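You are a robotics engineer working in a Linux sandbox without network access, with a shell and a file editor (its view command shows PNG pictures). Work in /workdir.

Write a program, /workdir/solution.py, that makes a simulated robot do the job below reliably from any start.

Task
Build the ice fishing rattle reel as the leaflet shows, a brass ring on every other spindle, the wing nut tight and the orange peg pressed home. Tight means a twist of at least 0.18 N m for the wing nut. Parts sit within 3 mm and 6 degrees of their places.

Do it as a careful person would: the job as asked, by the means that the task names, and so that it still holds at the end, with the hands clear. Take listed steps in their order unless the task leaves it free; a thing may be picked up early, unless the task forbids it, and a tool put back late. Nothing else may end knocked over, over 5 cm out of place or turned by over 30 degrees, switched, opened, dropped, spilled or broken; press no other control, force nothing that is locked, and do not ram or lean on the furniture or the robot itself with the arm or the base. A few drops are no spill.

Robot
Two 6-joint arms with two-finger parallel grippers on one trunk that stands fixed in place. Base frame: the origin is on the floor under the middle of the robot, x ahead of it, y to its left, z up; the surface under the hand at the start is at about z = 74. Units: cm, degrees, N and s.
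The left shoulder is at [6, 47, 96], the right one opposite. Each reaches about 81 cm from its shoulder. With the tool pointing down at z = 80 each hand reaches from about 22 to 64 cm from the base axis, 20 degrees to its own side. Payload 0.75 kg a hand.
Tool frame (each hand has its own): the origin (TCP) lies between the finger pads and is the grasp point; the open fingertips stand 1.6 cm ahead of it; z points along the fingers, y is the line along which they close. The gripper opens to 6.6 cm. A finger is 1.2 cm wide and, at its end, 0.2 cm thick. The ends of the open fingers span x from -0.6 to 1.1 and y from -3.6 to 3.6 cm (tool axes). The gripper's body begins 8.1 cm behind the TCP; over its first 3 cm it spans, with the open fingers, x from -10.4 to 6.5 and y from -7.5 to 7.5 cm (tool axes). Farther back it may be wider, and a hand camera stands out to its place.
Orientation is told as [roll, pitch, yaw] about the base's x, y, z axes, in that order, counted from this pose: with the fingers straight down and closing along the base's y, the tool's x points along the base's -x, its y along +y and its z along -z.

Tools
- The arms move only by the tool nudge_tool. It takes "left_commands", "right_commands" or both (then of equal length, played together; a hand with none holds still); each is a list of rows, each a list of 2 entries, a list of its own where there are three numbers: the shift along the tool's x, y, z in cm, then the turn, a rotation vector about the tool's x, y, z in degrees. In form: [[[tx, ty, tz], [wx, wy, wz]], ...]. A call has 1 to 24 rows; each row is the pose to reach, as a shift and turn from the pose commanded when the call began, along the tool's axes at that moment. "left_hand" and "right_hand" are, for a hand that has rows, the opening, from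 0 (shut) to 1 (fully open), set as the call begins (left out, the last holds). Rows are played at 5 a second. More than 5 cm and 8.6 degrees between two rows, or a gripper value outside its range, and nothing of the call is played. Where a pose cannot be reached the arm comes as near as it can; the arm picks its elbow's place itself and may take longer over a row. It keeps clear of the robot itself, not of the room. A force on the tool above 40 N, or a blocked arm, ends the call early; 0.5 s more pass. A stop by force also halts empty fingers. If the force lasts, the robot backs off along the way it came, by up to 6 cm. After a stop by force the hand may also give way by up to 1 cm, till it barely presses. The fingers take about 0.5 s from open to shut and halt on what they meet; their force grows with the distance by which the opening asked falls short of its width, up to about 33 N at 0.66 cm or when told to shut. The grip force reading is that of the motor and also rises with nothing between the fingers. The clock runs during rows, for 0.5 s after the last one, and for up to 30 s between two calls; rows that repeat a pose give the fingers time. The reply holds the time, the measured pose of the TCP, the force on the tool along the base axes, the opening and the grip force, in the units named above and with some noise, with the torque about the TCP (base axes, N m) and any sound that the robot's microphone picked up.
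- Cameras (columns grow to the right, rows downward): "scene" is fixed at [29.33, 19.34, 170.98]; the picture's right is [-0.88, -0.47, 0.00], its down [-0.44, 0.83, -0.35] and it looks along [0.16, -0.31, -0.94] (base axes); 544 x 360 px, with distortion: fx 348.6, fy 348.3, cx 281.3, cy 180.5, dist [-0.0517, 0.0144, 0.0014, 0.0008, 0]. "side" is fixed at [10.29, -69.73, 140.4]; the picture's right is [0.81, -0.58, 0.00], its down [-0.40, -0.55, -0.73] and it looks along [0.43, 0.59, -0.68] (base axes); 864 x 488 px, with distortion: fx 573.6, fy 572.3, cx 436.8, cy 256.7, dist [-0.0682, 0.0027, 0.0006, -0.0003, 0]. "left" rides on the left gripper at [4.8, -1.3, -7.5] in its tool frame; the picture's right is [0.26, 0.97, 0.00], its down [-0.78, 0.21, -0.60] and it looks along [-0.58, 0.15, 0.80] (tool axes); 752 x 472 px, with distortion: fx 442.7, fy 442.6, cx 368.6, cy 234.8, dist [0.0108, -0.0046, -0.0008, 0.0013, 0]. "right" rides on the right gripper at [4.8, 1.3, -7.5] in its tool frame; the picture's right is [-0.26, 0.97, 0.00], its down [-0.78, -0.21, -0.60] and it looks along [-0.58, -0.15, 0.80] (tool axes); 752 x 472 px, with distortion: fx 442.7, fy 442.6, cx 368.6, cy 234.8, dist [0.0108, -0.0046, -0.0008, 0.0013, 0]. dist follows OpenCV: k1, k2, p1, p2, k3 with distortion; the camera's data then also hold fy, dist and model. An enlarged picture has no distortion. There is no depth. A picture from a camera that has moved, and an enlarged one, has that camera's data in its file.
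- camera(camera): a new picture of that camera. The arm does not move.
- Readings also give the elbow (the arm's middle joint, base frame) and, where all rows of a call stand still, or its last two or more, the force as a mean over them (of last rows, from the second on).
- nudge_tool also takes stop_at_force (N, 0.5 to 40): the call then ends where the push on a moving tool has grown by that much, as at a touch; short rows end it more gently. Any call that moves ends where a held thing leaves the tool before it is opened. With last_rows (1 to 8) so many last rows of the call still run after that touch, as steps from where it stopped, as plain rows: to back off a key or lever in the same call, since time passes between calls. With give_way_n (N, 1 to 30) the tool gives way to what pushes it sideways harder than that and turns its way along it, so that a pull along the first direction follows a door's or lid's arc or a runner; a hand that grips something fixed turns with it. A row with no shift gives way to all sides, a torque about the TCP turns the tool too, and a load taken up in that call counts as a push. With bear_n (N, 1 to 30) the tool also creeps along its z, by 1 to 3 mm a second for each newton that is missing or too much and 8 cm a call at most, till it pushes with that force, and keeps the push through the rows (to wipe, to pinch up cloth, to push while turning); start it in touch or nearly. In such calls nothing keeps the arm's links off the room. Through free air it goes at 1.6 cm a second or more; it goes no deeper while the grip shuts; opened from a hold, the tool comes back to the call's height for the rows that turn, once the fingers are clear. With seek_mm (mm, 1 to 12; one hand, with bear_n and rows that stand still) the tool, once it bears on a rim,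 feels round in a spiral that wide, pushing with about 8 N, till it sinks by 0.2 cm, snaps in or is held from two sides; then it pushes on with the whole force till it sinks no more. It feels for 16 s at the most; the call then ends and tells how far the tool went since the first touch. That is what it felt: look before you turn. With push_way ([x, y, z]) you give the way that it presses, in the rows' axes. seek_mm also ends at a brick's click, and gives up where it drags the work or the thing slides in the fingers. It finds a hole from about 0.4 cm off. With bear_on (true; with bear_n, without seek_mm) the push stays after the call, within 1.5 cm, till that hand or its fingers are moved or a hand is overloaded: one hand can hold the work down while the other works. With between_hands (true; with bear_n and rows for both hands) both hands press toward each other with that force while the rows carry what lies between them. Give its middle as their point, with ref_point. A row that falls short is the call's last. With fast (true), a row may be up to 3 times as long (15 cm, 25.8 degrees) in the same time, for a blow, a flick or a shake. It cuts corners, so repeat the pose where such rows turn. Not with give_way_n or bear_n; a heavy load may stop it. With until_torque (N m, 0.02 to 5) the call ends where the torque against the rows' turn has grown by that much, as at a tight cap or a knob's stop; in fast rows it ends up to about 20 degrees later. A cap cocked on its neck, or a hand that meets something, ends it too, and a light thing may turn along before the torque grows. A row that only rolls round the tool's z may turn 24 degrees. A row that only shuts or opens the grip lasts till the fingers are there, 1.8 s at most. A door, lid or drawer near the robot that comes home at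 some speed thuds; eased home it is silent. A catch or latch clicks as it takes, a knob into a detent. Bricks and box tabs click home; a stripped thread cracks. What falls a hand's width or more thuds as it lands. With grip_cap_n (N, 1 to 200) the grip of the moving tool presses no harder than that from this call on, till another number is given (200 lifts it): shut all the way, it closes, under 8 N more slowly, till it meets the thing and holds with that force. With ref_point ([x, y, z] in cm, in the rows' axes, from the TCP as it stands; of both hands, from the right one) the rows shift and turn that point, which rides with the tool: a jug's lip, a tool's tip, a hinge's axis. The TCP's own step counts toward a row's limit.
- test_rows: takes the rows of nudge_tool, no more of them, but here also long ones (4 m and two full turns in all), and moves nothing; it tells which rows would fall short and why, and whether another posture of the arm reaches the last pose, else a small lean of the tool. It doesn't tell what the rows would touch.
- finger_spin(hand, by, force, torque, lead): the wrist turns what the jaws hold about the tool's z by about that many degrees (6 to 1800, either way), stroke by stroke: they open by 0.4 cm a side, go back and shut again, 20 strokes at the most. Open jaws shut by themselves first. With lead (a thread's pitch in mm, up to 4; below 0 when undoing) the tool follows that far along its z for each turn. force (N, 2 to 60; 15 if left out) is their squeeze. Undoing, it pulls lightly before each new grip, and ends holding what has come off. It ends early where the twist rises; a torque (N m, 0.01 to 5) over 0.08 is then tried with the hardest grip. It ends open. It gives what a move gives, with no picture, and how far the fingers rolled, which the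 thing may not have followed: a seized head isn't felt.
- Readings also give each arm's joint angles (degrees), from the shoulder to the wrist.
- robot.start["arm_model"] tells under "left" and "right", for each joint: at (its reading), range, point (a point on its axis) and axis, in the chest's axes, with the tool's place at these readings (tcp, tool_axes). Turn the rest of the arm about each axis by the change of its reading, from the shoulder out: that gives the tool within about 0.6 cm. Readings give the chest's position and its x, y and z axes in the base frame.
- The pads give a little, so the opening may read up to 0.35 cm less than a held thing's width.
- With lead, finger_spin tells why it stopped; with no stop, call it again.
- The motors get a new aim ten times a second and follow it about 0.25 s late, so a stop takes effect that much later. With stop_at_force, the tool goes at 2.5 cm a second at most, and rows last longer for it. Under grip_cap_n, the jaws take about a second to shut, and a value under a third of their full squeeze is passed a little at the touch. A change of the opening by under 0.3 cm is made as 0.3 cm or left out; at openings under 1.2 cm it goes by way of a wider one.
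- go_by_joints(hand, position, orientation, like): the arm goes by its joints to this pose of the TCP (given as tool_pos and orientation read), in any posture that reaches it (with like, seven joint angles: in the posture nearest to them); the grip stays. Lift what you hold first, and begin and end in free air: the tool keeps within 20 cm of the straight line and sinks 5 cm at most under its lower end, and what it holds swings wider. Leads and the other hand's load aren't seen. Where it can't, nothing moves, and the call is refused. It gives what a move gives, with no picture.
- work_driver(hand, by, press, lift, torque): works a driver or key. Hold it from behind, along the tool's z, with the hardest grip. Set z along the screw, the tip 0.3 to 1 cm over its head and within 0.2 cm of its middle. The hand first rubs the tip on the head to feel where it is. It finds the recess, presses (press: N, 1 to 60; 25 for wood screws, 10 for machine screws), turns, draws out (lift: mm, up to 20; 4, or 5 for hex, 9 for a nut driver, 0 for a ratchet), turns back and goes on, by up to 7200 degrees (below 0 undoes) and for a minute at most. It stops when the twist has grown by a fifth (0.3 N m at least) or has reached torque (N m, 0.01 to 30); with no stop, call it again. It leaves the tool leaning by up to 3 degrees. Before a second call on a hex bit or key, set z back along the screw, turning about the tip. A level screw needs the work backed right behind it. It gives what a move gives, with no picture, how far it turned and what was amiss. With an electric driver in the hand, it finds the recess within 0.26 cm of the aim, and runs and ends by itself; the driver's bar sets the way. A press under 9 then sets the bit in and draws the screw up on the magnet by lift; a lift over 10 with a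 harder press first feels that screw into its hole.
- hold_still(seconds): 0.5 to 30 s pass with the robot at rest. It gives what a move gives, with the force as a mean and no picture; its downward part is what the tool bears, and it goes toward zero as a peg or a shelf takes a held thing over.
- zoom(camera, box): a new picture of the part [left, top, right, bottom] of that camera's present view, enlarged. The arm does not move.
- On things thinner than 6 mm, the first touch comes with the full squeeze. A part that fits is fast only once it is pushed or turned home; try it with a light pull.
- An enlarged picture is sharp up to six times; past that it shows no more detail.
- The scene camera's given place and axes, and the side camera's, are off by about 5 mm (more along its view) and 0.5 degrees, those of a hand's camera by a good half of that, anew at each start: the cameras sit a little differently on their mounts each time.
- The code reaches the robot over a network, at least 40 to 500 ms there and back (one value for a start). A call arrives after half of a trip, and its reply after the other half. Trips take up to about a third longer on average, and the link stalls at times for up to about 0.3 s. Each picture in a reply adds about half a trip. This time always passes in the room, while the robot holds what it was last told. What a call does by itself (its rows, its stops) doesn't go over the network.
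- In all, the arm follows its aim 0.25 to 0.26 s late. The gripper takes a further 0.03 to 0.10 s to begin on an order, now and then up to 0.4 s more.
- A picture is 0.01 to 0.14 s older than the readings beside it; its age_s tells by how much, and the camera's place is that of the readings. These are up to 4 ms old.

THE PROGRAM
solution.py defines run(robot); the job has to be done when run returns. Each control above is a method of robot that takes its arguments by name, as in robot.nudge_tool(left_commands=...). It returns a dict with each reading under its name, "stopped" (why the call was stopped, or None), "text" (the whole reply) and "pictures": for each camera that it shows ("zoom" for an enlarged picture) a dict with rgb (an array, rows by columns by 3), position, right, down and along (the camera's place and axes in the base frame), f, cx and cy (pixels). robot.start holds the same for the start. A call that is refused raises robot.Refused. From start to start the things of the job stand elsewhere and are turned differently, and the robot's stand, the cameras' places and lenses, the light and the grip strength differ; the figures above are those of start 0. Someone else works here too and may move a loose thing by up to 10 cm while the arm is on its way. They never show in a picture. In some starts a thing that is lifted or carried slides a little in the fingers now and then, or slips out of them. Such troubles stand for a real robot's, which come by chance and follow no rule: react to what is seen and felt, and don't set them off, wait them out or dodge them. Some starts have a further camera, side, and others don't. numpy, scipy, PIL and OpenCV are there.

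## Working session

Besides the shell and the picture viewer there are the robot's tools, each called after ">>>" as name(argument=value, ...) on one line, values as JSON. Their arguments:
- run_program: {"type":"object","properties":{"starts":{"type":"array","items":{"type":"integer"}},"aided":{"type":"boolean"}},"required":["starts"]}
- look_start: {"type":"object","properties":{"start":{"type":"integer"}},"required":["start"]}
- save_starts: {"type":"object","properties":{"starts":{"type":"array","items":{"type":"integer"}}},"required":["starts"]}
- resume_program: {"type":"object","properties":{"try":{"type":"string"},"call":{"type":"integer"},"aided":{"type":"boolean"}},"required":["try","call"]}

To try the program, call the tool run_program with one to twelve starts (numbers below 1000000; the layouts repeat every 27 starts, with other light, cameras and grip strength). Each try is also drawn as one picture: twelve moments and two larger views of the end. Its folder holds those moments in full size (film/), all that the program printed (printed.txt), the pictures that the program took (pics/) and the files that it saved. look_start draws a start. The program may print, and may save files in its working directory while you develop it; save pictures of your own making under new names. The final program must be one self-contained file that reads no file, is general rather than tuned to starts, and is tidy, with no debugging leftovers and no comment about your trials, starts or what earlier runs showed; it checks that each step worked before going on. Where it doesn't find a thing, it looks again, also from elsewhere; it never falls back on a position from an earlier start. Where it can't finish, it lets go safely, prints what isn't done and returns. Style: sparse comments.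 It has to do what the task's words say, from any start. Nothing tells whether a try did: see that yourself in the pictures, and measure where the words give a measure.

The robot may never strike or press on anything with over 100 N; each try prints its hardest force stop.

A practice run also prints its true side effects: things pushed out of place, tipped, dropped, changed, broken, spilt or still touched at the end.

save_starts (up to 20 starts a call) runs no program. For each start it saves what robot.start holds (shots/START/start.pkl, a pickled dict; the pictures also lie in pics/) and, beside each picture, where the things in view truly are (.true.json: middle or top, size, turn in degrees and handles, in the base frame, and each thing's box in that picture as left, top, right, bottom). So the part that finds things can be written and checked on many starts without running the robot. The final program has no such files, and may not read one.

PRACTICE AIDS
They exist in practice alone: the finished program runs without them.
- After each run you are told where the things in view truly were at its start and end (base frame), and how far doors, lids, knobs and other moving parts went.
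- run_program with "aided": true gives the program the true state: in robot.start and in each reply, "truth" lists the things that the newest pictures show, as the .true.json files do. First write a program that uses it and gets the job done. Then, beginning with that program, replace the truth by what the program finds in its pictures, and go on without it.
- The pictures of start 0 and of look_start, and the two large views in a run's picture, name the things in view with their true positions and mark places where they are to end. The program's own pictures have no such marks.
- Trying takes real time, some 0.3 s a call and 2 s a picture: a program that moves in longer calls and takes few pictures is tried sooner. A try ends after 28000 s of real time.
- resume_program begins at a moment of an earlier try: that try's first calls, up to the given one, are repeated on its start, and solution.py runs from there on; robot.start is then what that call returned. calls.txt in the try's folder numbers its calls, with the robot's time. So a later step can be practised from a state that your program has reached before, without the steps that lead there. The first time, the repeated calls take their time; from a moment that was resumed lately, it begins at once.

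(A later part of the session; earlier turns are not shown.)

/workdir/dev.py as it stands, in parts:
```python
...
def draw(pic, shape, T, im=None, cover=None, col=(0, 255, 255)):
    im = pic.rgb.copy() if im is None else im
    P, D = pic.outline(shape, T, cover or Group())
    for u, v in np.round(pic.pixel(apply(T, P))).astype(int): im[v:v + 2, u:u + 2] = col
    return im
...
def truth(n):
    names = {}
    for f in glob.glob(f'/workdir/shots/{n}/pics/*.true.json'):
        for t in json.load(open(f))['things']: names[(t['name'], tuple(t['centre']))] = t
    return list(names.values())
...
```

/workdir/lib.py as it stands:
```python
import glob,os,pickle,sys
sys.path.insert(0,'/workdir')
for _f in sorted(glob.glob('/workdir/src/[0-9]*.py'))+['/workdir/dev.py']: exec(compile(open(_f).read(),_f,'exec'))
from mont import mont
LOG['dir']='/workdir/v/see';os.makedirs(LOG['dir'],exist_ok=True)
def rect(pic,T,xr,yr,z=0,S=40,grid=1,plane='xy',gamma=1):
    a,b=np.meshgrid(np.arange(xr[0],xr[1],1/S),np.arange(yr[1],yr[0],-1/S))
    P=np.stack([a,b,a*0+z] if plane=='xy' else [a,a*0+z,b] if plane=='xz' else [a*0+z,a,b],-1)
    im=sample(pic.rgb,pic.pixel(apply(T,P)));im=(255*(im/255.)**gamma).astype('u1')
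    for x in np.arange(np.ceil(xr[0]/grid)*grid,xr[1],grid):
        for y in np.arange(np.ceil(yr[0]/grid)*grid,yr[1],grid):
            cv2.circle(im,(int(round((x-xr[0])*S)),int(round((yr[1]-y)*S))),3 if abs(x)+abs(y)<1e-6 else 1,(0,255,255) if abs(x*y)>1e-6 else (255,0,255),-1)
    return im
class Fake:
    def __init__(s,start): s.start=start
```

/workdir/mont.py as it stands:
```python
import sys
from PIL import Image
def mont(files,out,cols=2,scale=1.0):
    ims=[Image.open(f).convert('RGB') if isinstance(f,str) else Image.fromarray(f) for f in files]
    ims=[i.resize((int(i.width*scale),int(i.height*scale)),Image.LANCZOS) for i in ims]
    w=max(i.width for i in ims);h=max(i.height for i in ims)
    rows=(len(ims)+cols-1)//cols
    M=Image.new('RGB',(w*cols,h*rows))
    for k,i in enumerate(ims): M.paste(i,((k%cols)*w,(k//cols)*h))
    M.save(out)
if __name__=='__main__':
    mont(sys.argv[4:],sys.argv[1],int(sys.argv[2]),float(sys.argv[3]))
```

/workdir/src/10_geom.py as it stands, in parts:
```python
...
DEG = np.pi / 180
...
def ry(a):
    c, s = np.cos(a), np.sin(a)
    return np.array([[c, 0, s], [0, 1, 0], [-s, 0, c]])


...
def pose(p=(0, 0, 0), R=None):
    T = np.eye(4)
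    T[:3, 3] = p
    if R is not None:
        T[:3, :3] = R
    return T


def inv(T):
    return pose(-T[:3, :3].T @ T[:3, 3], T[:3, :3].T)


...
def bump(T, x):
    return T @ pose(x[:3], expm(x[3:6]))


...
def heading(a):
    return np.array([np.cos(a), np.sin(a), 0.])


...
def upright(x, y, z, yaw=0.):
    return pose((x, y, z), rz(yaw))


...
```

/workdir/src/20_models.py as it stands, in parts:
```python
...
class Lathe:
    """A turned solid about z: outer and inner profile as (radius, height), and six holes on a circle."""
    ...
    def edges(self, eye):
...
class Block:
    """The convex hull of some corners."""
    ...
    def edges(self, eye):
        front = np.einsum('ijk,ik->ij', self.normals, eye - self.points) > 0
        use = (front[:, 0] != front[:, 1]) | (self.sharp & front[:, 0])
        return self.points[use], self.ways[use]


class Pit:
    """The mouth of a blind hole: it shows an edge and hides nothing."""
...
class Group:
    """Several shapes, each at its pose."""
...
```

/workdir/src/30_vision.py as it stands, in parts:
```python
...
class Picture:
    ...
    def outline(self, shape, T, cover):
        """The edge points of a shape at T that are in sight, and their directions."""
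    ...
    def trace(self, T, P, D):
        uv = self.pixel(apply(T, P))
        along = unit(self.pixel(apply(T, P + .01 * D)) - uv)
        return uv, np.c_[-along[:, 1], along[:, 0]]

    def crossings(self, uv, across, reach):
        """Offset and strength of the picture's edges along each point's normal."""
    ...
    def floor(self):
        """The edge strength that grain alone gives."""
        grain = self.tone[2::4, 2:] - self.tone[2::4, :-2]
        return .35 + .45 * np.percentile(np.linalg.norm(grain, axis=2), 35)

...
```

>>> run_program(starts=[27])

```text
start 27: the program ran to its end; ended at 255 s after 105 calls; force stops 0; side effects: none; picture: runs/011_start27/film.png
truly, at the start (base frame, cm): reel arm middle [47.4, -9.6, 80.5], turned -82.0 degrees; nylon spacer middle [42.9, 7.4, 74.6], turned 10.0 degrees; reel disc middle [46.1, 21.3, 75.2], turned -91.0 degrees; reel disc middle [61.9, 16.7, 75.2], turned 3.0 degrees; hub sleeve middle [33.1, 9.2, 75.6], turned -179.0 degrees; cage spindle middle [55.8, -26.4, 78.5], turned -95.0 degrees; cage spindle middle [60.2, -26.8, 78.5], turned -95.0 degrees; cage spindle middle [55.4, -30.4, 78.5], turned -95.0 degrees; cage spindle middle [59.8, -30.8, 78.5], turned -95.0 degrees; cage spindle middle [55.1, -34.4, 78.5], turned -95.0 degrees; cage spindle middle [59.5, -34.8, 78.5], turned -95.0 degrees; rattle ring middle [59.5, -18.3, 74.6], turned 106.0 degrees; rattle ring middle [65.8, -13.3, 74.6], turned -169.0 degrees; rattle ring middle [64.9, -23.7, 74.6], turned 8.0 degrees; drag washer middle [36.2, -14.8, 76.2], turned -91.0 degrees; steel collar middle [36.2, -19.3, 76.2], turned -91.0 degrees
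truly, at the end (base frame, cm): reel arm middle [47.4, -9.6, 80.5], turned -82.0 degrees; nylon spacer middle [42.9, 7.4, 74.6], turned 10.0 degrees; reel disc middle [46.1, 21.3, 75.2], turned -91.0 degrees; reel disc middle [61.9, 16.7, 75.2], turned 3.0 degrees; hub sleeve middle [33.1, 9.2, 75.6], turned -179.0 degrees; cage spindle middle [55.8, -26.4, 78.5], turned -95.0 degrees; cage spindle middle [60.2, -26.8, 78.5], turned -95.0 degrees; cage spindle middle [55.4, -30.4, 78.5], turned -95.0 degrees; cage spindle middle [59.8, -30.8, 78.5], turned -95.0 degrees; cage spindle middle [55.1, -34.4, 78.5], turned -95.0 degrees; cage spindle middle [59.5, -34.8, 78.5], turned -95.0 degrees; rattle ring middle [59.5, -18.3, 74.6], turned 106.0 degrees; rattle ring middle [65.8, -13.3, 74.6], turned -169.0 degrees; rattle ring middle [64.9, -23.7, 74.6], turned 8.0 degrees; drag washer middle [36.2, -14.8, 76.2], turned -91.0 degrees; steel collar middle [36.2, -19.3, 76.2], turned -91.0 degrees
 short [-0.17  0.01 -0.59  0.22  0.42 -0.58] miss [ 0.22 -0.03  0.27]
  [22] seen ring share 0.85 odd 1.9 [-0.02 -0.01  0.03] [ 0.   -0.    0.14]
   move right 146.4 15 short [ 0.17  0.31  0.45  0.15  0.02 -0.06] miss [-0.43  0.03 -0.28]
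   move right 150.6 13 short [ 0.16  0.08 -0.29 -0.15  0.44  0.35] miss [0.03 0.05 0.06]
   move right 158.0 25 short [ 0.04  0.15  0.13  0.24 -0.19 -0.03] miss [-0.08  0.06 -0.12]
   move right 162.4 14 short [-0.13  0.32  0.04  0.02 -0.19 -0.2 ] miss [-0.03 -0.07 -0.15]
   move right 169.4 23 short [-0.1  -0.38  0.04 -0.17 -0.14  0.19] miss [0.2  0.02 0.31]
   move right 175.1 20 short [-0.08 -0.44 -0.08 -0.03  0.37 -0.05] miss [ 0.08 -0.01  0.43]
   move right 184.4 35 short [ 0.25 -0.35  0.76 -0.09 -0.48  0.42] miss [-0.27 -0.04 -0.04]
   move right 189.8 19 short [-0.18 -0.47  0.01 -0.09  0.03 -0.04] miss [ 0.14 -0.07  0.29]
   move right 194.6 16 short [ 0.13 -0.04  0.11 -0.51 -0.09  0.42] miss [0.02 0.01 0.02]
   move right 199.4 16 short [-0.2   0.08  0.1   0.16 -0.23 -0.37] miss [ 0.12 -0.05 -0.12]
   move right 203.6 13 short [ 0.24 -0.76 -0.15  0.01  0.24 -0.13] miss [-0.11  0.21  0.79]
   move right 210.5 23 short [-0.15 -0.3   0.17 -0.1   0.05 -0.26] miss [ 0.11 -0.16  0.2 ]
   move right 214.7 13 short [ 0.08 -0.16  0.06 -0.05 -0.06  0.04] miss [-0.03  0.04  0.11]
   move right 218.9 13 short [ 0.1   0.09 -0.48  0.14  0.16  0.03] miss [0.08 0.2  0.18]
   move right 226.0 24 short [-0.08 -0.02  0.09  0.11 -0.3  -0.09] miss [ 0.06  0.03 -0.03]
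   move right 230.3 13 short [ 0.04  0.23  0.02 -0.11 -0.03  0.04] miss [-0.04 -0.04 -0.21]
   move right 234.5 13 short [-0.12  0.35 -0.39 -0.07 -0.13  0.35] miss [ 0.25 -0.01 -0.11]
   move right 241.4 23 short [-0.07 -0.1   0.45 -0.21 -0.26 -0.08] miss [-0.05 -0.19 -0.12]
   move right 245.6 13 short [ 0.03 -0.19 -0.22  0.17  0.12 -0.16] miss [-0.    0.12  0.31]
   move right 249.8 13 short [-0.17 -0.   -0.2   0.25  0.46 -0.34] miss [ 0.02 -0.06  0.12]
   move right 254.8 17 short [-0.06  1.12  0.13  0.14  0.13  0.02] miss [-0.01  0.03 -0.48]
[-0.16  0.08 -0.23  1.12  1.58  1.08  0.12 -0.21  0.27  0.09] [0.03 0.03 0.05 0.11] [0.32 0.41 0.39 0.06 0.21 0.32 0.3  0.36 0.43 0.25] [[ 0.02 -0.9  -0.61 -0.18 -0.44 -0.19]
 [-0.11 -0.42  0.07  0.2   0.19  0.14]]
[-0.34  0.36 -0.07  0.49  1.37 -1.8  -0.23 -0.2   0.19  0.2 ] [-0.04  0.02 -0.09 -0.04] [0.28 0.34 0.35 0.08 0.21 0.32 0.25 0.49 0.36 0.39] [[-0.21 -1.6  -0.76 -0.36 -0.1  -0.34]
 [ 0.08 -0.21 -0.15  0.5   0.03  0.11]]
```

```bash
cd /workdir && grep -v "move" runs/011_start27/printed.txt | head -40; grep move runs/011_start27/printed.txt | head -24; python mont.py v/a.png 3 .7 runs/011_start27/see0{03,04,05,07,09,11,14,17,20}.jpg
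```

```text
  [1] seen fingers share 0.68 odd 2.6 [-0.12  0.3   0.38] [-0.09  0.05  0.  ]
  [2] seen fingers share 0.75 odd 4.6 [ 0.37 -0.25 -0.47] [0.02 0.11 0.13]
  [3] seen disc share 0.87 odd 1.0 [0.29 0.19 0.27] [ 0.42 -1.43  0.58]
  [4] seen disc share 0.88 odd 0.4 [ 0.01 -0.02 -0.09] [ 0.03 -0.11 -0.05]
  [5] seen disc share 0.92 odd 0.7 [ 0.02 -0.07 -0.  ] [-0.25 -0.11 -0.05]
  [6] seen disc share 0.90 odd 2.0 [ 0.12  0.08 -0.02] [ 0.26 -0.01 -0.12]
  [7] seen sleeve share 0.86 odd 0.4 [ 0.11 -0.18  0.02] [0.02 0.   0.02]
  [8] seen sleeve share 0.86 odd 2.3 [0.02 0.04 0.04] [ 0.03  0.08 -0.03]
  [9] seen spacer share 0.79 odd 1.2 [-0.08  0.31  0.04] [-0.07 -0.05  0.05]
  [10] seen spacer share 0.83 odd 1.0 [-0.02  0.01  0.03] [-0.02 -0.04 -0.04]
bad view [36.1 -6.3 75. ] 0 40 [-60.46  36.96  99.85  -0.37   1.76  -1.88]
  [11] seen washer share 0.88 odd 0.4 [-0.46  0.04  0.44] [ 0.53  0.96 -0.01]
  [12] seen washer share 0.74 odd 2.3 [ 0.14 -0.07 -0.21] [ 0.49 -0.29  0.11]
  [13] seen washer share 0.78 odd 1.8 [-0.13 -0.01 -0.02] [-0.03  0.72 -0.9 ]
  [14] seen collar share 0.90 odd 0.8 [ 0.21 -0.46 -0.01] [-0.02 -0.01  0.04]
  [15] seen collar share 0.89 odd 0.6 [-0.01  0.02  0.  ] [-0.08 -0.01 -0.08]
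  [16] seen collar share 0.93 odd 1.3 [0.02 0.01 0.03] [-0.01 -0.07 -0.22]
  [17] seen spindle share 0.84 odd 0.8 [ 0.32 -0.26 -0.04] [-0.05  0.   -0.09]
  [18] seen spindle share 0.77 odd 1.4 [ 0.   -0.05  0.03] [0.14 0.03 0.05]
  [19] seen spindle share 0.79 odd 1.0 [ 0.02 -0.01  0.01] [0.04 0.07 0.05]
  [20] seen ring share 0.79 odd 0.7 [-0.16  0.38  0.01] [-0.02 -0.   -0.03]
  [21] seen ring share 0.85 odd 1.6 [ 0.02 -0.01  0.03] [-0.   -0.02 -0.01]
  [22] seen ring share 0.85 odd 1.9 [-0.02 -0.01  0.03] [ 0.   -0.    0.14]
[-0.16  0.08 -0.23  1.12  1.58  1.08  0.12 -0.21  0.27  0.09] [0.03 0.03 0.05 0.11] [0.32 0.41 0.39 0.06 0.21 0.32 0.3  0.36 0.43 0.25] [[ 0.02 -0.9  -0.61 -0.18 -0.44 -0.19]
 [-0.11 -0.42  0.07  0.2   0.19  0.14]]
[-0.34  0.36 -0.07  0.49  1.37 -1.8  -0.23 -0.2   0.19  0.2 ] [-0.04  0.02 -0.09 -0.04] [0.28 0.34 0.35 0.08 0.21 0.32 0.25 0.49 0.36 0.39] [[-0.21 -1.6  -0.76 -0.36 -0.1  -0.34]
 [ 0.08 -0.21 -0.15  0.5   0.03  0.11]]
   move right 4.7 11 short [-0.26  0.05 -0.46  0.15 -0.01 -0.08] miss [ 0.19 -0.09  0.22]
   move left 9.5 13 short [ 0.09 -0.59 -0.69  0.13  0.08 -0.04] miss [ 0.49 -0.2   0.76]
   move left 14.7 11 short [ 0.15 -1.43 -0.2   0.05  0.03  0.19] miss [ 0.42 -0.14  1.22]
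   move left 22.8 27 short [-0.14 -0.96 -0.13 -0.16 -0.08 -0.06] miss [ 0.32 -0.21  0.78]
   move left 28.4 18 short [ 0.06 -0.64 -0.31 -0.17  0.21  0.08] miss [ 0.17 -0.13  0.66]
   move left 32.4 10 short [-0.21 -0.17 -0.37  0.13 -0.04 -0.15] miss [ 0.09 -0.34  0.3 ]
   move left 37.5 16 short [ 0.02 -0.61  0.59  0.46 -0.2  -0.41] miss [0.   0.17 0.24]
   move left 42.4 16 short [-0.17  0.13 -0.48  0.04  0.05 -0.18] miss [ 0.07 -0.28  0.12]
   move left 47.2 15 short [ 0.25 -0.01 -0.05 -0.33 -0.2   0.52] miss [0.14 0.02 0.02]
   move left 51.9 15 short [ 0.1  -0.07 -0.17 -0.01 -0.01  0.11] miss [ 0.14 -0.06  0.17]
   move left 57.1 18 short [-0.05 -0.34  0.61  0.16 -0.01  0.08] miss [-0.08  0.2   0.03]
   move left 65.5 30 short [-0.17  0.7  -0.94  0.09  0.44 -0.17] miss [-0.07 -0.22 -0.23]
   move left 70.3 16 short [ 0.07 -0.24  0.51 -0.36 -0.52  0.15] miss [-0.03 -0.06 -0.03]
   move left 75.5 17 short [-0.16  0.55  0.31  0.13 -0.17 -0.18] miss [-0.03 -0.02 -0.37]
   move right 79.4 13 short [-0.04 -0.77 -0.12  0.24 -0.31 -0.36] miss [0.22 0.27 0.6 ]
   move right 83.5 12 short [ 0.14 -0.43 -0.9  -0.3   0.49  0.4 ] miss [0.38 0.38 0.69]
   move right 91.3 27 short [ 0.01 -0.57 -0.19  0.48  0.2  -0.59] miss [0.03 0.17 0.44]
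   move right 96.4 17 short [ 0.06 -0.33 -0.06 -0.11  0.02 -0.04] miss [0.06 0.08 0.23]
   move right 100.5 12 short [ 0.05 -0.14  0.23 -0.07 -0.36  0.32] miss [-0.   -0.    0.01]
   move right 108.5 28 short [-0.12 -0.01 -0.05  0.    0.12 -0.03] miss [ 0.07 -0.07  0.03]
   move right 113.8 18 short [ 0.37 -0.18 -0.3  -0.06 -0.23  0.23] miss [0.17 0.4  0.33]
   move right 117.8 11 short [-0.03 -0.3   0.18 -0.03  0.16  0.06] miss [-0.08 -0.06  0.17]
   move right 125.4 26 short [ 0.02 -0.23  0.25 -0.37 -0.24  0.22] miss [ 0.03 -0.02  0.12]
   move right 130.3 16 short [ 0.02  0.33 -0.5   0.07  0.02  0.07] miss [ 0.16  0.13 -0.04]
```

View /workdir/v/a.png

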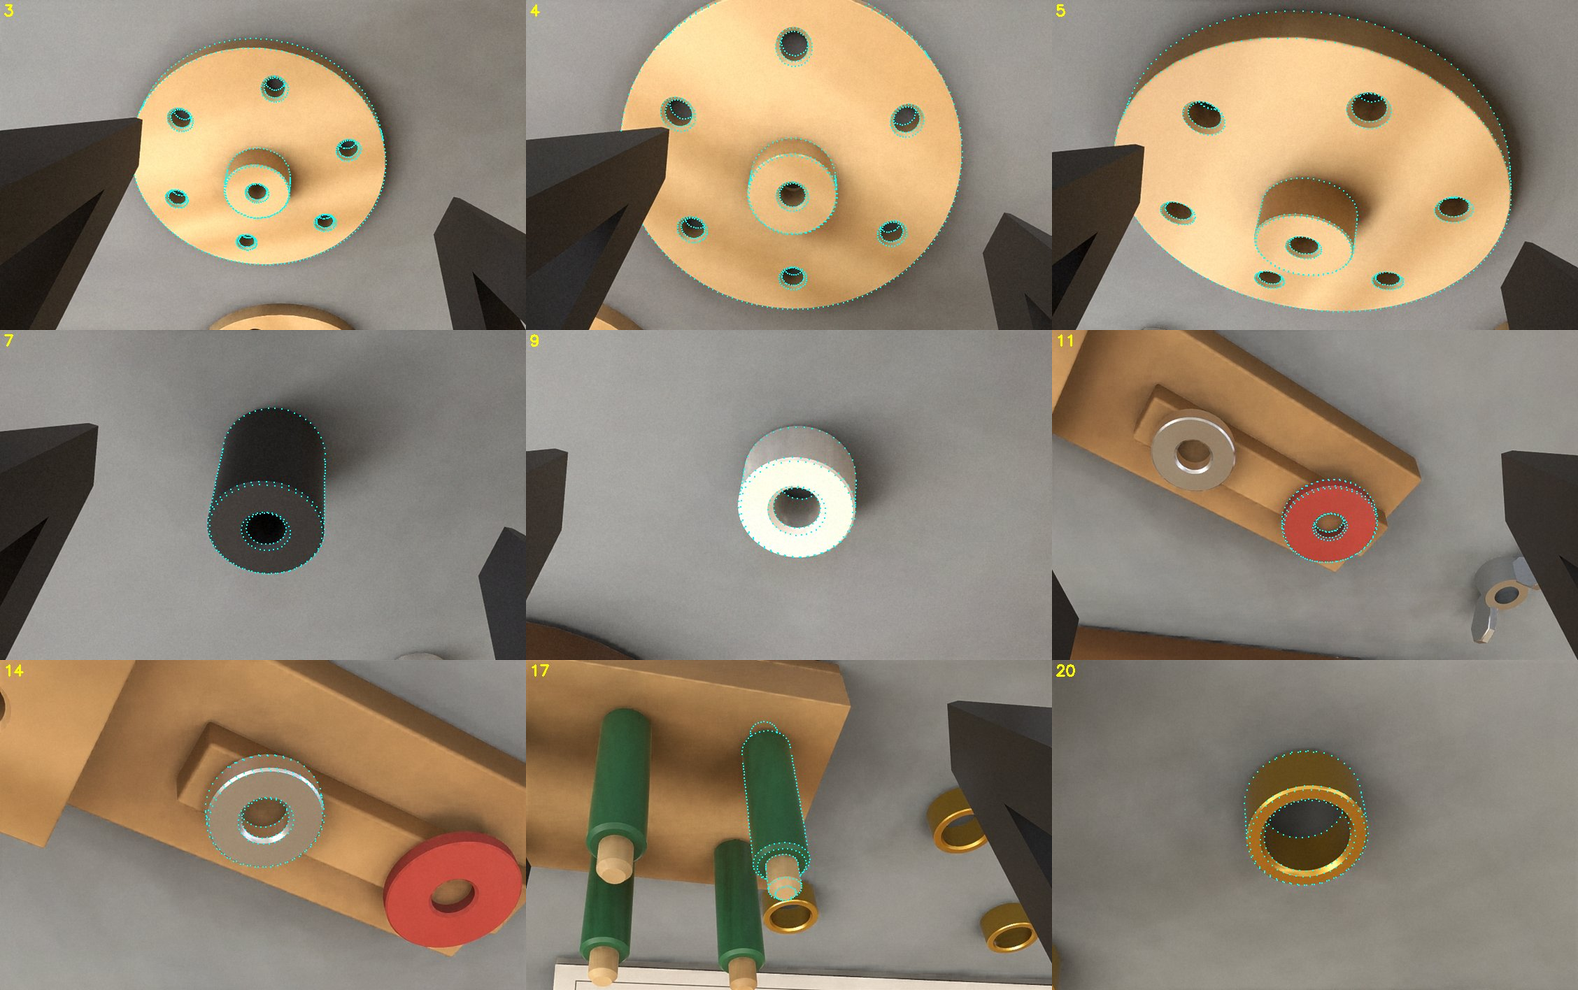

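```bash
cd /workdir && cat >> lib.py <<'E'
def mkpic(s):
    T=s['T'];return Picture(dict(rgb=s['rgb'],f=s['f'][0],fy=s['f'][1],cx=s['centre'][0],cy=s['centre'][1],position=T[:3,3],right=T[:3,0],down=T[:3,1],along=T[:3,2]))
E
cat > m7.py <<'E'
from lib import *
shots,_=pickle.load(open('runs/011_start27/shots.pkl','rb'))
print([(i,s['name'],s['side'][0]) for i,s in enumerate(shots)])
a=-82*DEG;W=upright(*(np.array([47.4,-9.6,74])-5.85*heading(a)),a)
ims=[]
for i in (13,16,17,19):
    s=shots[i];ims.append(rect(mkpic(s),inv(s['C'])@W,(-7,19),(-7,7),2,30))
W=upright(36.2,-14.8,74,-91*DEG)
s=shots[11]
ims.append(rect(mkpic(s),inv(s['C'])@W,(-7,19),(-7,7),2,30))
ims.append(rect(mkpic(s),inv(s['C'])@W,(-7,19),(-7,7),0,30))
mont(ims,'v/a.png',2)
E
python m7.py
```

```text
[(0, 'nut', 'l'), (1, 'nut', 'l'), (2, 'nut', 'l'), (3, 'base', 'l'), (4, 'peg', 'r'), (5, 'peg', 'r'), (6, 'peg', 'r'), (7, 'peg', 'r'), (8, 'nut', 'r'), (9, 'nut', 'r'), (10, 'nut', 'r'), (11, 'tray', 'r'), (12, 'tray', 'r'), (13, 'base', 'r'), (14, 'base', 'r'), (15, 'base', 'r'), (16, 'base', 'r'), (17, 'base', 'r'), (18, 'base', 'r'), (19, 'base', 'r'), (20, 'base', 'r'), (21, 'base', 'r'), (22, 'axle', 'r'), (23, 'axle', 'r')]
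```

View /workdir/v/a.png

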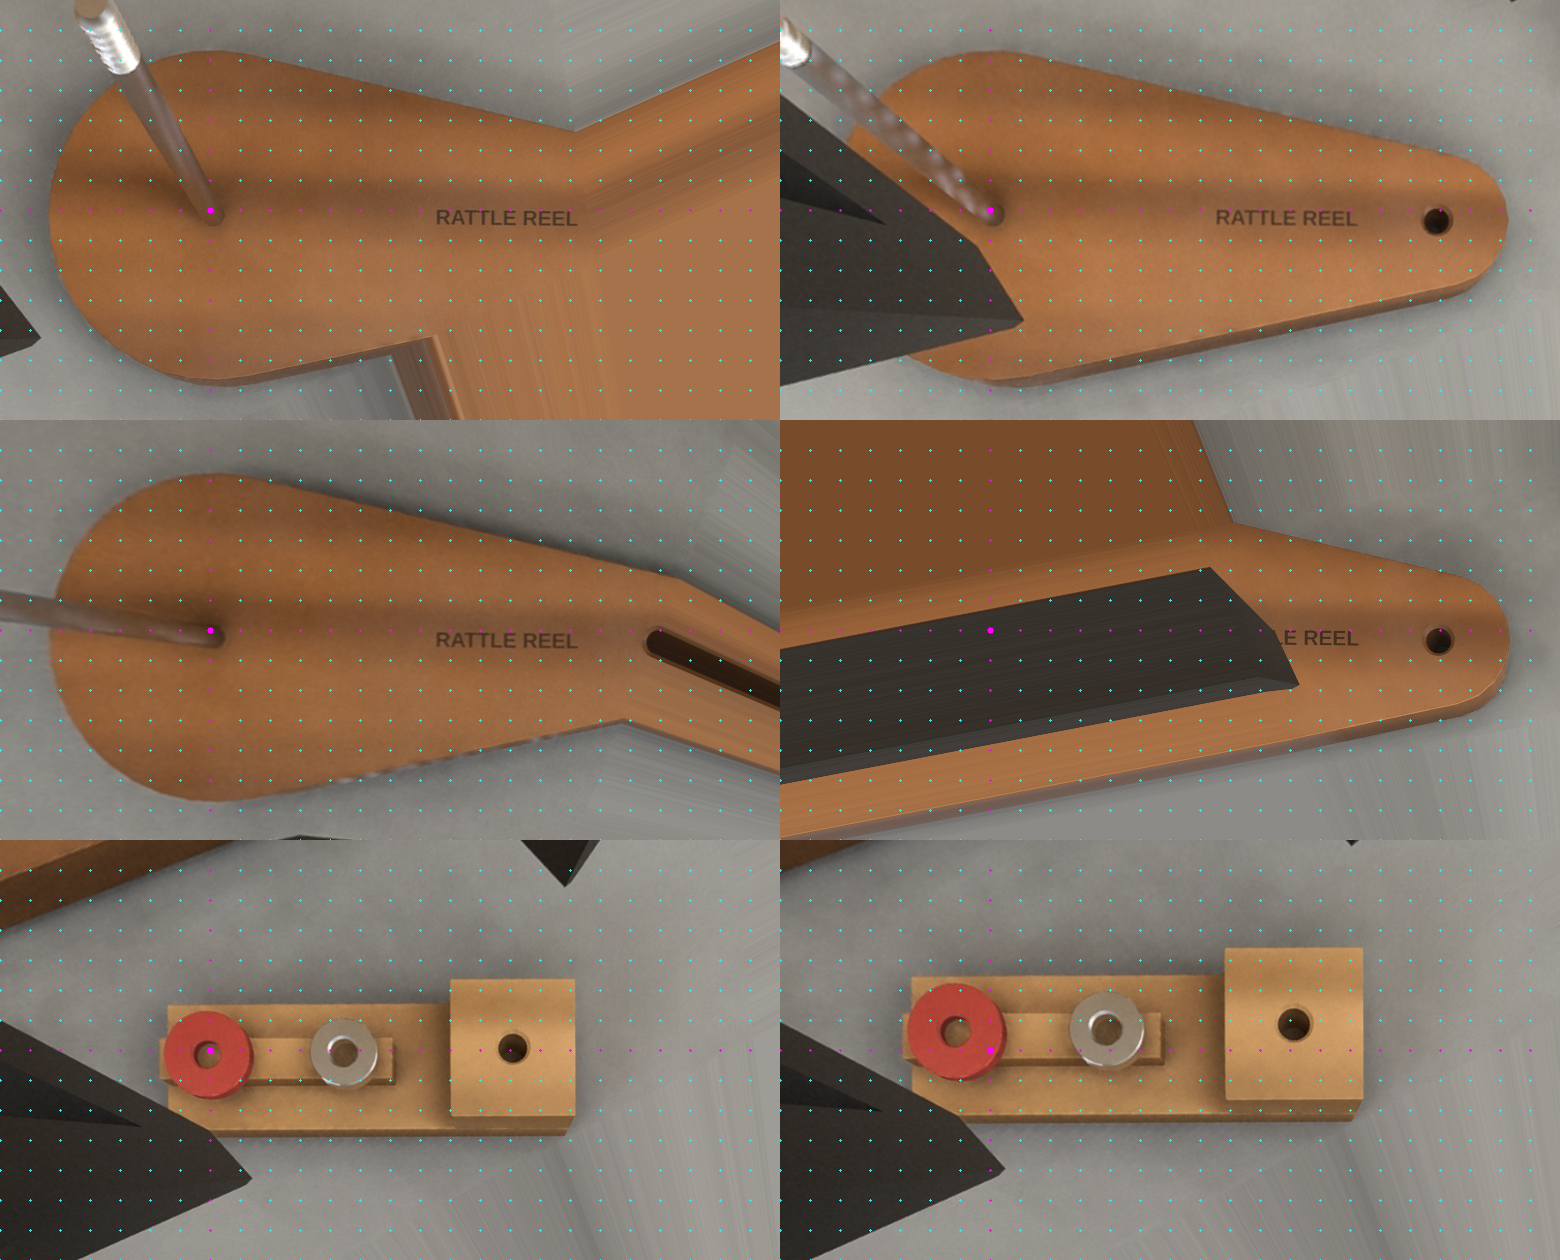

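```bash
cd /workdir && cat > mfit.py <<'E'
from lib import *
from scipy.spatial import cKDTree
np.set_printoptions(precision=3)
def mfit(views,make,d0,sd,W,wsd,gates=(12,8,6,4,3,2,2,1.5,1.5),covers=None,vsd=(.03,.03,.03,.001,.001,.001)):
    n=len(views);k=len(d0);x=np.r_[d0,np.zeros(6+6*n)];x0=x.copy();sig=np.r_[sd,wsd,list(vsd)*n]
    def pts(x,i,shape,vis=False):
        p,C=views[i];T=inv(bump(C,x[k+6+6*i:]))@bump(W,x[k:])
        P,D=p.outline(shape,T,covers[i] if covers else Group()) if vis else shape.edges(inv(T)[:3,3])
        return p.trace(T,P,D),T
    for gate in gates:
        shape=make(x[:k]);obs=[]
        for i,(p,C) in enumerate(views):
            (uv,ac),_=pts(x,i,shape,True);wh,st=p.crossings(uv,ac,int(2*gate+2))
            wt=np.sqrt(np.clip(st-p.floor(),0,10)/10)*np.exp(-.5*(wh/gate)**2);b=wt.argmax(1);r=np.arange(len(b))
            obs.append((uv,ac,wh[r,b],np.sqrt(wt[r,b])))
        def res(x,shape):
            out=[]
            for i,(uv,ac,w,wt) in enumerate(obs):
                (u2,a2),_=pts(x,i,shape);j=cKDTree(np.c_[u2,5*a2**2]).query(np.c_[uv,5*ac**2])[1]
                out.append(((uv-u2[j])*a2[j]).sum(1)*np.sign((ac*a2[j]).sum(1))*wt+w*wt)
            return np.concatenate(out)
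        r0=res(x,shape);J=[]
        for i in range(len(x)):
            e=np.zeros(len(x));e[i]=1e-4;J.append((res(x+e,make((x+e)[:k]) if i<k else shape)-r0)/1e-4)
        J=np.array(J).T;J[np.abs(J)>5000]=0;A=J.T@J+np.diag(1/sig**2)
        x=x-np.linalg.solve(A,J.T@r0+(x-x0)/sig**2)
    print('dims',x[:k],'\n sd ',np.sqrt(np.diag(np.linalg.inv(A)))[:k],'\npose',bump(W,x[k:])[:3,3],x[k+3:k+6]/DEG,'rms',r0.std())
    shape=make(x[:k])
    return x[:k],[draw(p,shape,pts(x,i,shape)[1]) for i,(p,C) in enumerate(views)]
shots,_=pickle.load(open('runs/011_start27/shots.pkl','rb'))
def V(*idx): return [(mkpic(shots[i]),shots[i]['C']) for i in idx]
E
cat > m7.py <<'E'
from mfit import *
a=-82.8*DEG;W=upright(46.42,-3.9,74,a)
def base(d):
    R,r,c,h,H,rh,ch,top,cz,cr,th=d
    B=Block([(R*np.cos(a),R*np.sin(a),z) for a in np.arange(48)*np.pi/24 for z in(0,H)]+[(c+r*np.cos(a),r*np.sin(a),z) for a in np.arange(16)*np.pi/8 for z in(0,H)],2)
    return Group(B,Lathe([(.4,H),(.4,th),(.4,top-cz),(.4-cr,top)]),(Pit([(rh,H-ch),(rh+ch,H)]),pose((h,0,0))))
d,ims=mfit(V(13,14,15,16,18,19,20,21,22,23),base,[5.48,2.2,14.95,14.8,2,.4,.1,13,.14,.12,11.2],[.1]*11,W,[.3,.3,.02,.001,.001,.02])
mont([ims[i] for i in (0,3,5,6,8,9)],'v/a.png',2)
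E
time python m7.py
```

```text
dims [ 5.54   2.245 15.028 14.872  1.767  0.36   0.06  12.886  0.143  0.097 11.122] 
 sd  [0.005 0.005 0.015 0.014 0.01  0.071 0.071 0.015 0.005 0.002 0.014] 
pose [46.488 -3.881 74.025] [ 0.003 -0.013  0.059] rms 0.424447091378752
real	0m8.695s
user	0m9.272s
sys	0m0.156s
```

View /workdir/v/a.png

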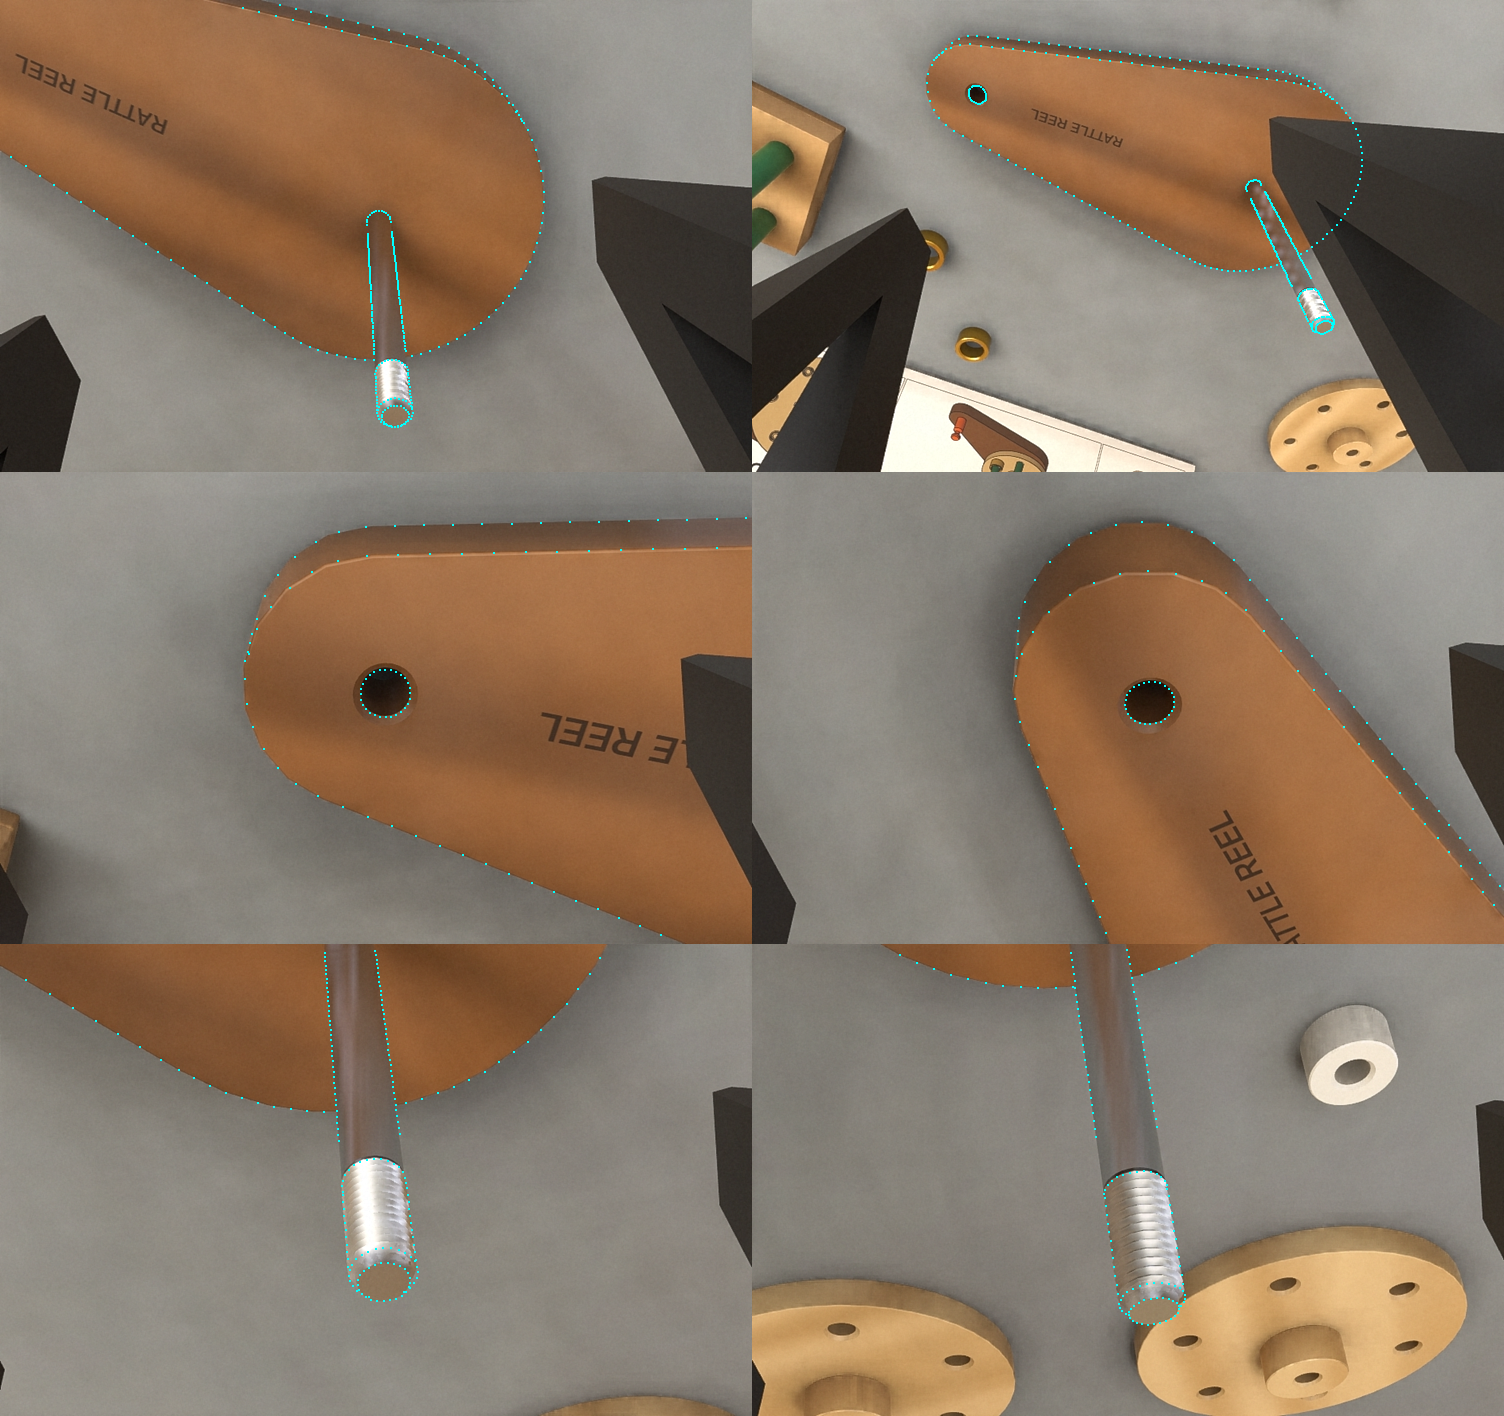

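```bash
cd /workdir && python -c "
from lib import *
print({(t['name'],tuple(t['size']),t['centre'][2]) for n in range(27) for t in truth(n)})"; cat > m7.py <<'E'
from mfit import *
a=-82.8*DEG;W=upright(46.48,-3.9,74,a)
def base(d):
    R,r,c,h,H,rh,ch,top,cz,cr,th,ra=d
    B=Block([(R*np.cos(a),R*np.sin(a),z) for a in np.arange(48)*np.pi/24 for z in(0,H)]+[(c+r*np.cos(a),r*np.sin(a),z) for a in np.arange(16)*np.pi/8 for z in(0,H)],2)
    return Group(B,Lathe([(ra,H),(ra,th),(.4,th+.001),(.4,top-cz),(.4-cr,top)]),(Pit([(rh,H-ch),(rh+ch,H)]),pose((h,0,0))))
d,ims=mfit(V(13,14,15,16,18,19,20,21,22,23),base,[5.5,2.2,15,14.8,1.8,.41,.12,12.95,.14,.1,11.15,.39],[.001,.001,.001]+[.1]*9,W,[.3,.3,.3,.001,.001,.02],gates=(5,4,3,2,2,1.5,1.5),vsd=[.05]*3+[.001]*3)
ims=ims[5:6]
def peg(d):
    rt,c,rp,L1,R,L2,rn,L3,L4,L5,L6,re,L7=d
    return Group((Lathe([(rt,0),(rp,c),(rp,L1-.001),(R,L1),(R,L2),(rn,L3),(rn,L4),(R,L5),(R,L6),(re,L7)]),pose((-3,0,0),ry(np.pi/2))))
p,C=V(4)[0]
ims.append(rect(p,inv(C)@upright(34.3,-40,74),(-6,6),(-4,4),.85,55))
p,C=V(8)[0]
ims.append(rect(p,inv(C)@upright(36.1,-6.3,74),(-4,4),(-3,3),1,75))
p,C=V(12)[0];ims.append(p.rgb)
mont(ims,'v/a.png',2)
E
time python m7.py
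```

```text
{('reel arm', (22.7, 11.0, 13.0), 80.5), ('drag washer', (2.8, 2.8, 0.4), 76.2), ('cage spindle', (1.4, 1.4, 6.4), 78.5), ('rattle ring', (2.3, 2.3, 1.2), 74.6), ('nylon spacer', (2.2, 2.2, 1.2), 74.6), ('steel collar', (2.2, 2.2, 0.5), 76.2), ('hub sleeve', (2.6, 2.6, 3.2), 75.6), ('reel disc', (12.0, 12.0, 2.4), 75.2)}
dims [ 5.5    2.201 15.    14.783  1.753  0.371  0.081 12.766  0.15   0.1   11.018  0.391] 
 sd  [0.001 0.001 0.001 0.006 0.011 0.071 0.071 0.016 0.006 0.002 0.015 0.001] 
pose [46.414 -3.951 74.258] [-0.044 -0.051  0.082] rms 0.41487735634362605
real	0m5.839s
user	0m6.635s
sys	0m0.102s
```

View /workdir/v/a.png

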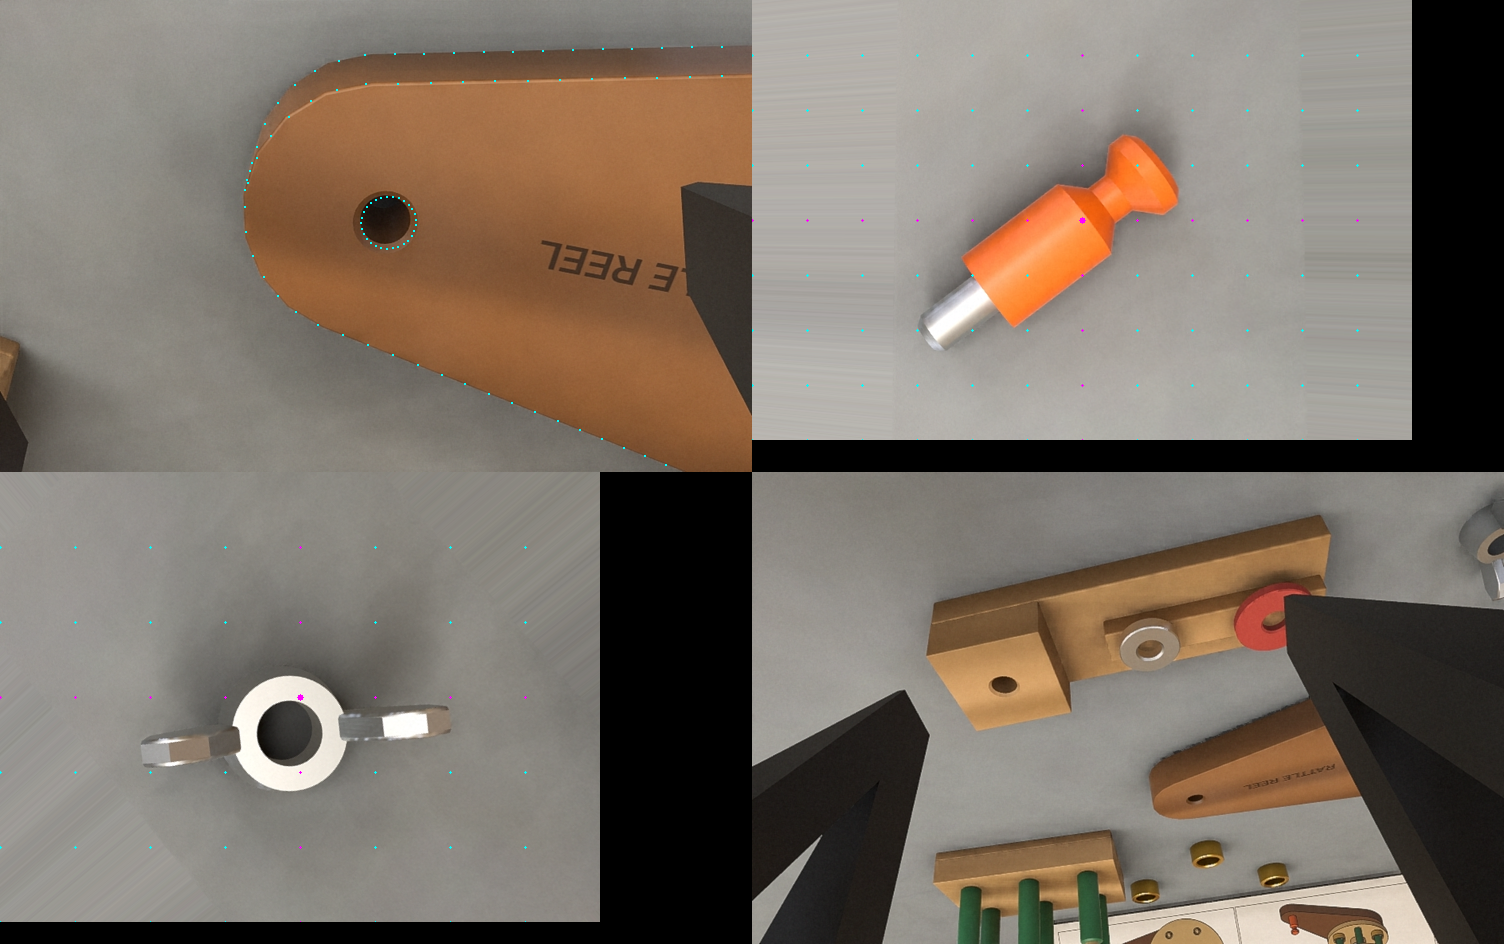

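```bash
cd /workdir && cat > m7.py <<'E'
from mfit import *
def peg(d):
    rt,c,rp,L1,R,L2,rn,L3,L4,L5,L6,re,L7=d
    return Group((Lathe([(rt,0),(rp,c),(rp,L1-.001),(R,L1),(R,L2),(rn,L3),(rn,L4),(R,L5),(R,L6),(re,L7)]),pose((-3,0,R),ry(np.pi/2))))
W=upright(34.3-.42,-40-.3,74,37.5*DEG)
d,ims=mfit(V(4,5,6,7),peg,[.28,.15,.39,1.3,.8,3.45,.4,3.8,4.15,4.55,4.85,.6,5.05],[.1]*13,W,[.3,.3,.1,.001,.02,.05],gates=(14,12,10,8,5,4,3,2,2,1.5,1.5),vsd=[.04]*3+[.001]*3)
ims=ims[:2]
W=upright(36.1-.15,-6.3-.48,74,6*DEG)
for i in (0,1,2,9,10):
    p,C=V(i)[0];e=(inv(W)@C)[:3,3];print(e)
    if i!=0: ims.append(rect(p,inv(C)@W,(-3,3),(-.5,3),.2*np.sign(e[1]),125,.5,'xz'))
mont(ims,'v/a.png',2)
E
time python m7.py
```

```text
dims [0.378 0.002 0.34  1.234 0.795 3.425 0.403 3.819 4.218 4.618 4.925 0.63  5.069] 
 sd  [0.005 0.003 0.003 0.005 0.003 0.012 0.003 0.013 0.014 0.016 0.017 0.007 0.017] 
pose [ 33.923 -40.256  74.053] [-0.     0.329 -0.467] rms 0.5369805413953745
[-5.063  8.608 12.778]
[-11.079   2.069  11.068]
[ 4.019 11.671 11.299]
[ 3.147 -4.483 13.829]
[-2.578  5.262 14.322]
real	0m4.005s
user	0m5.164s
sys	0m0.125s
```

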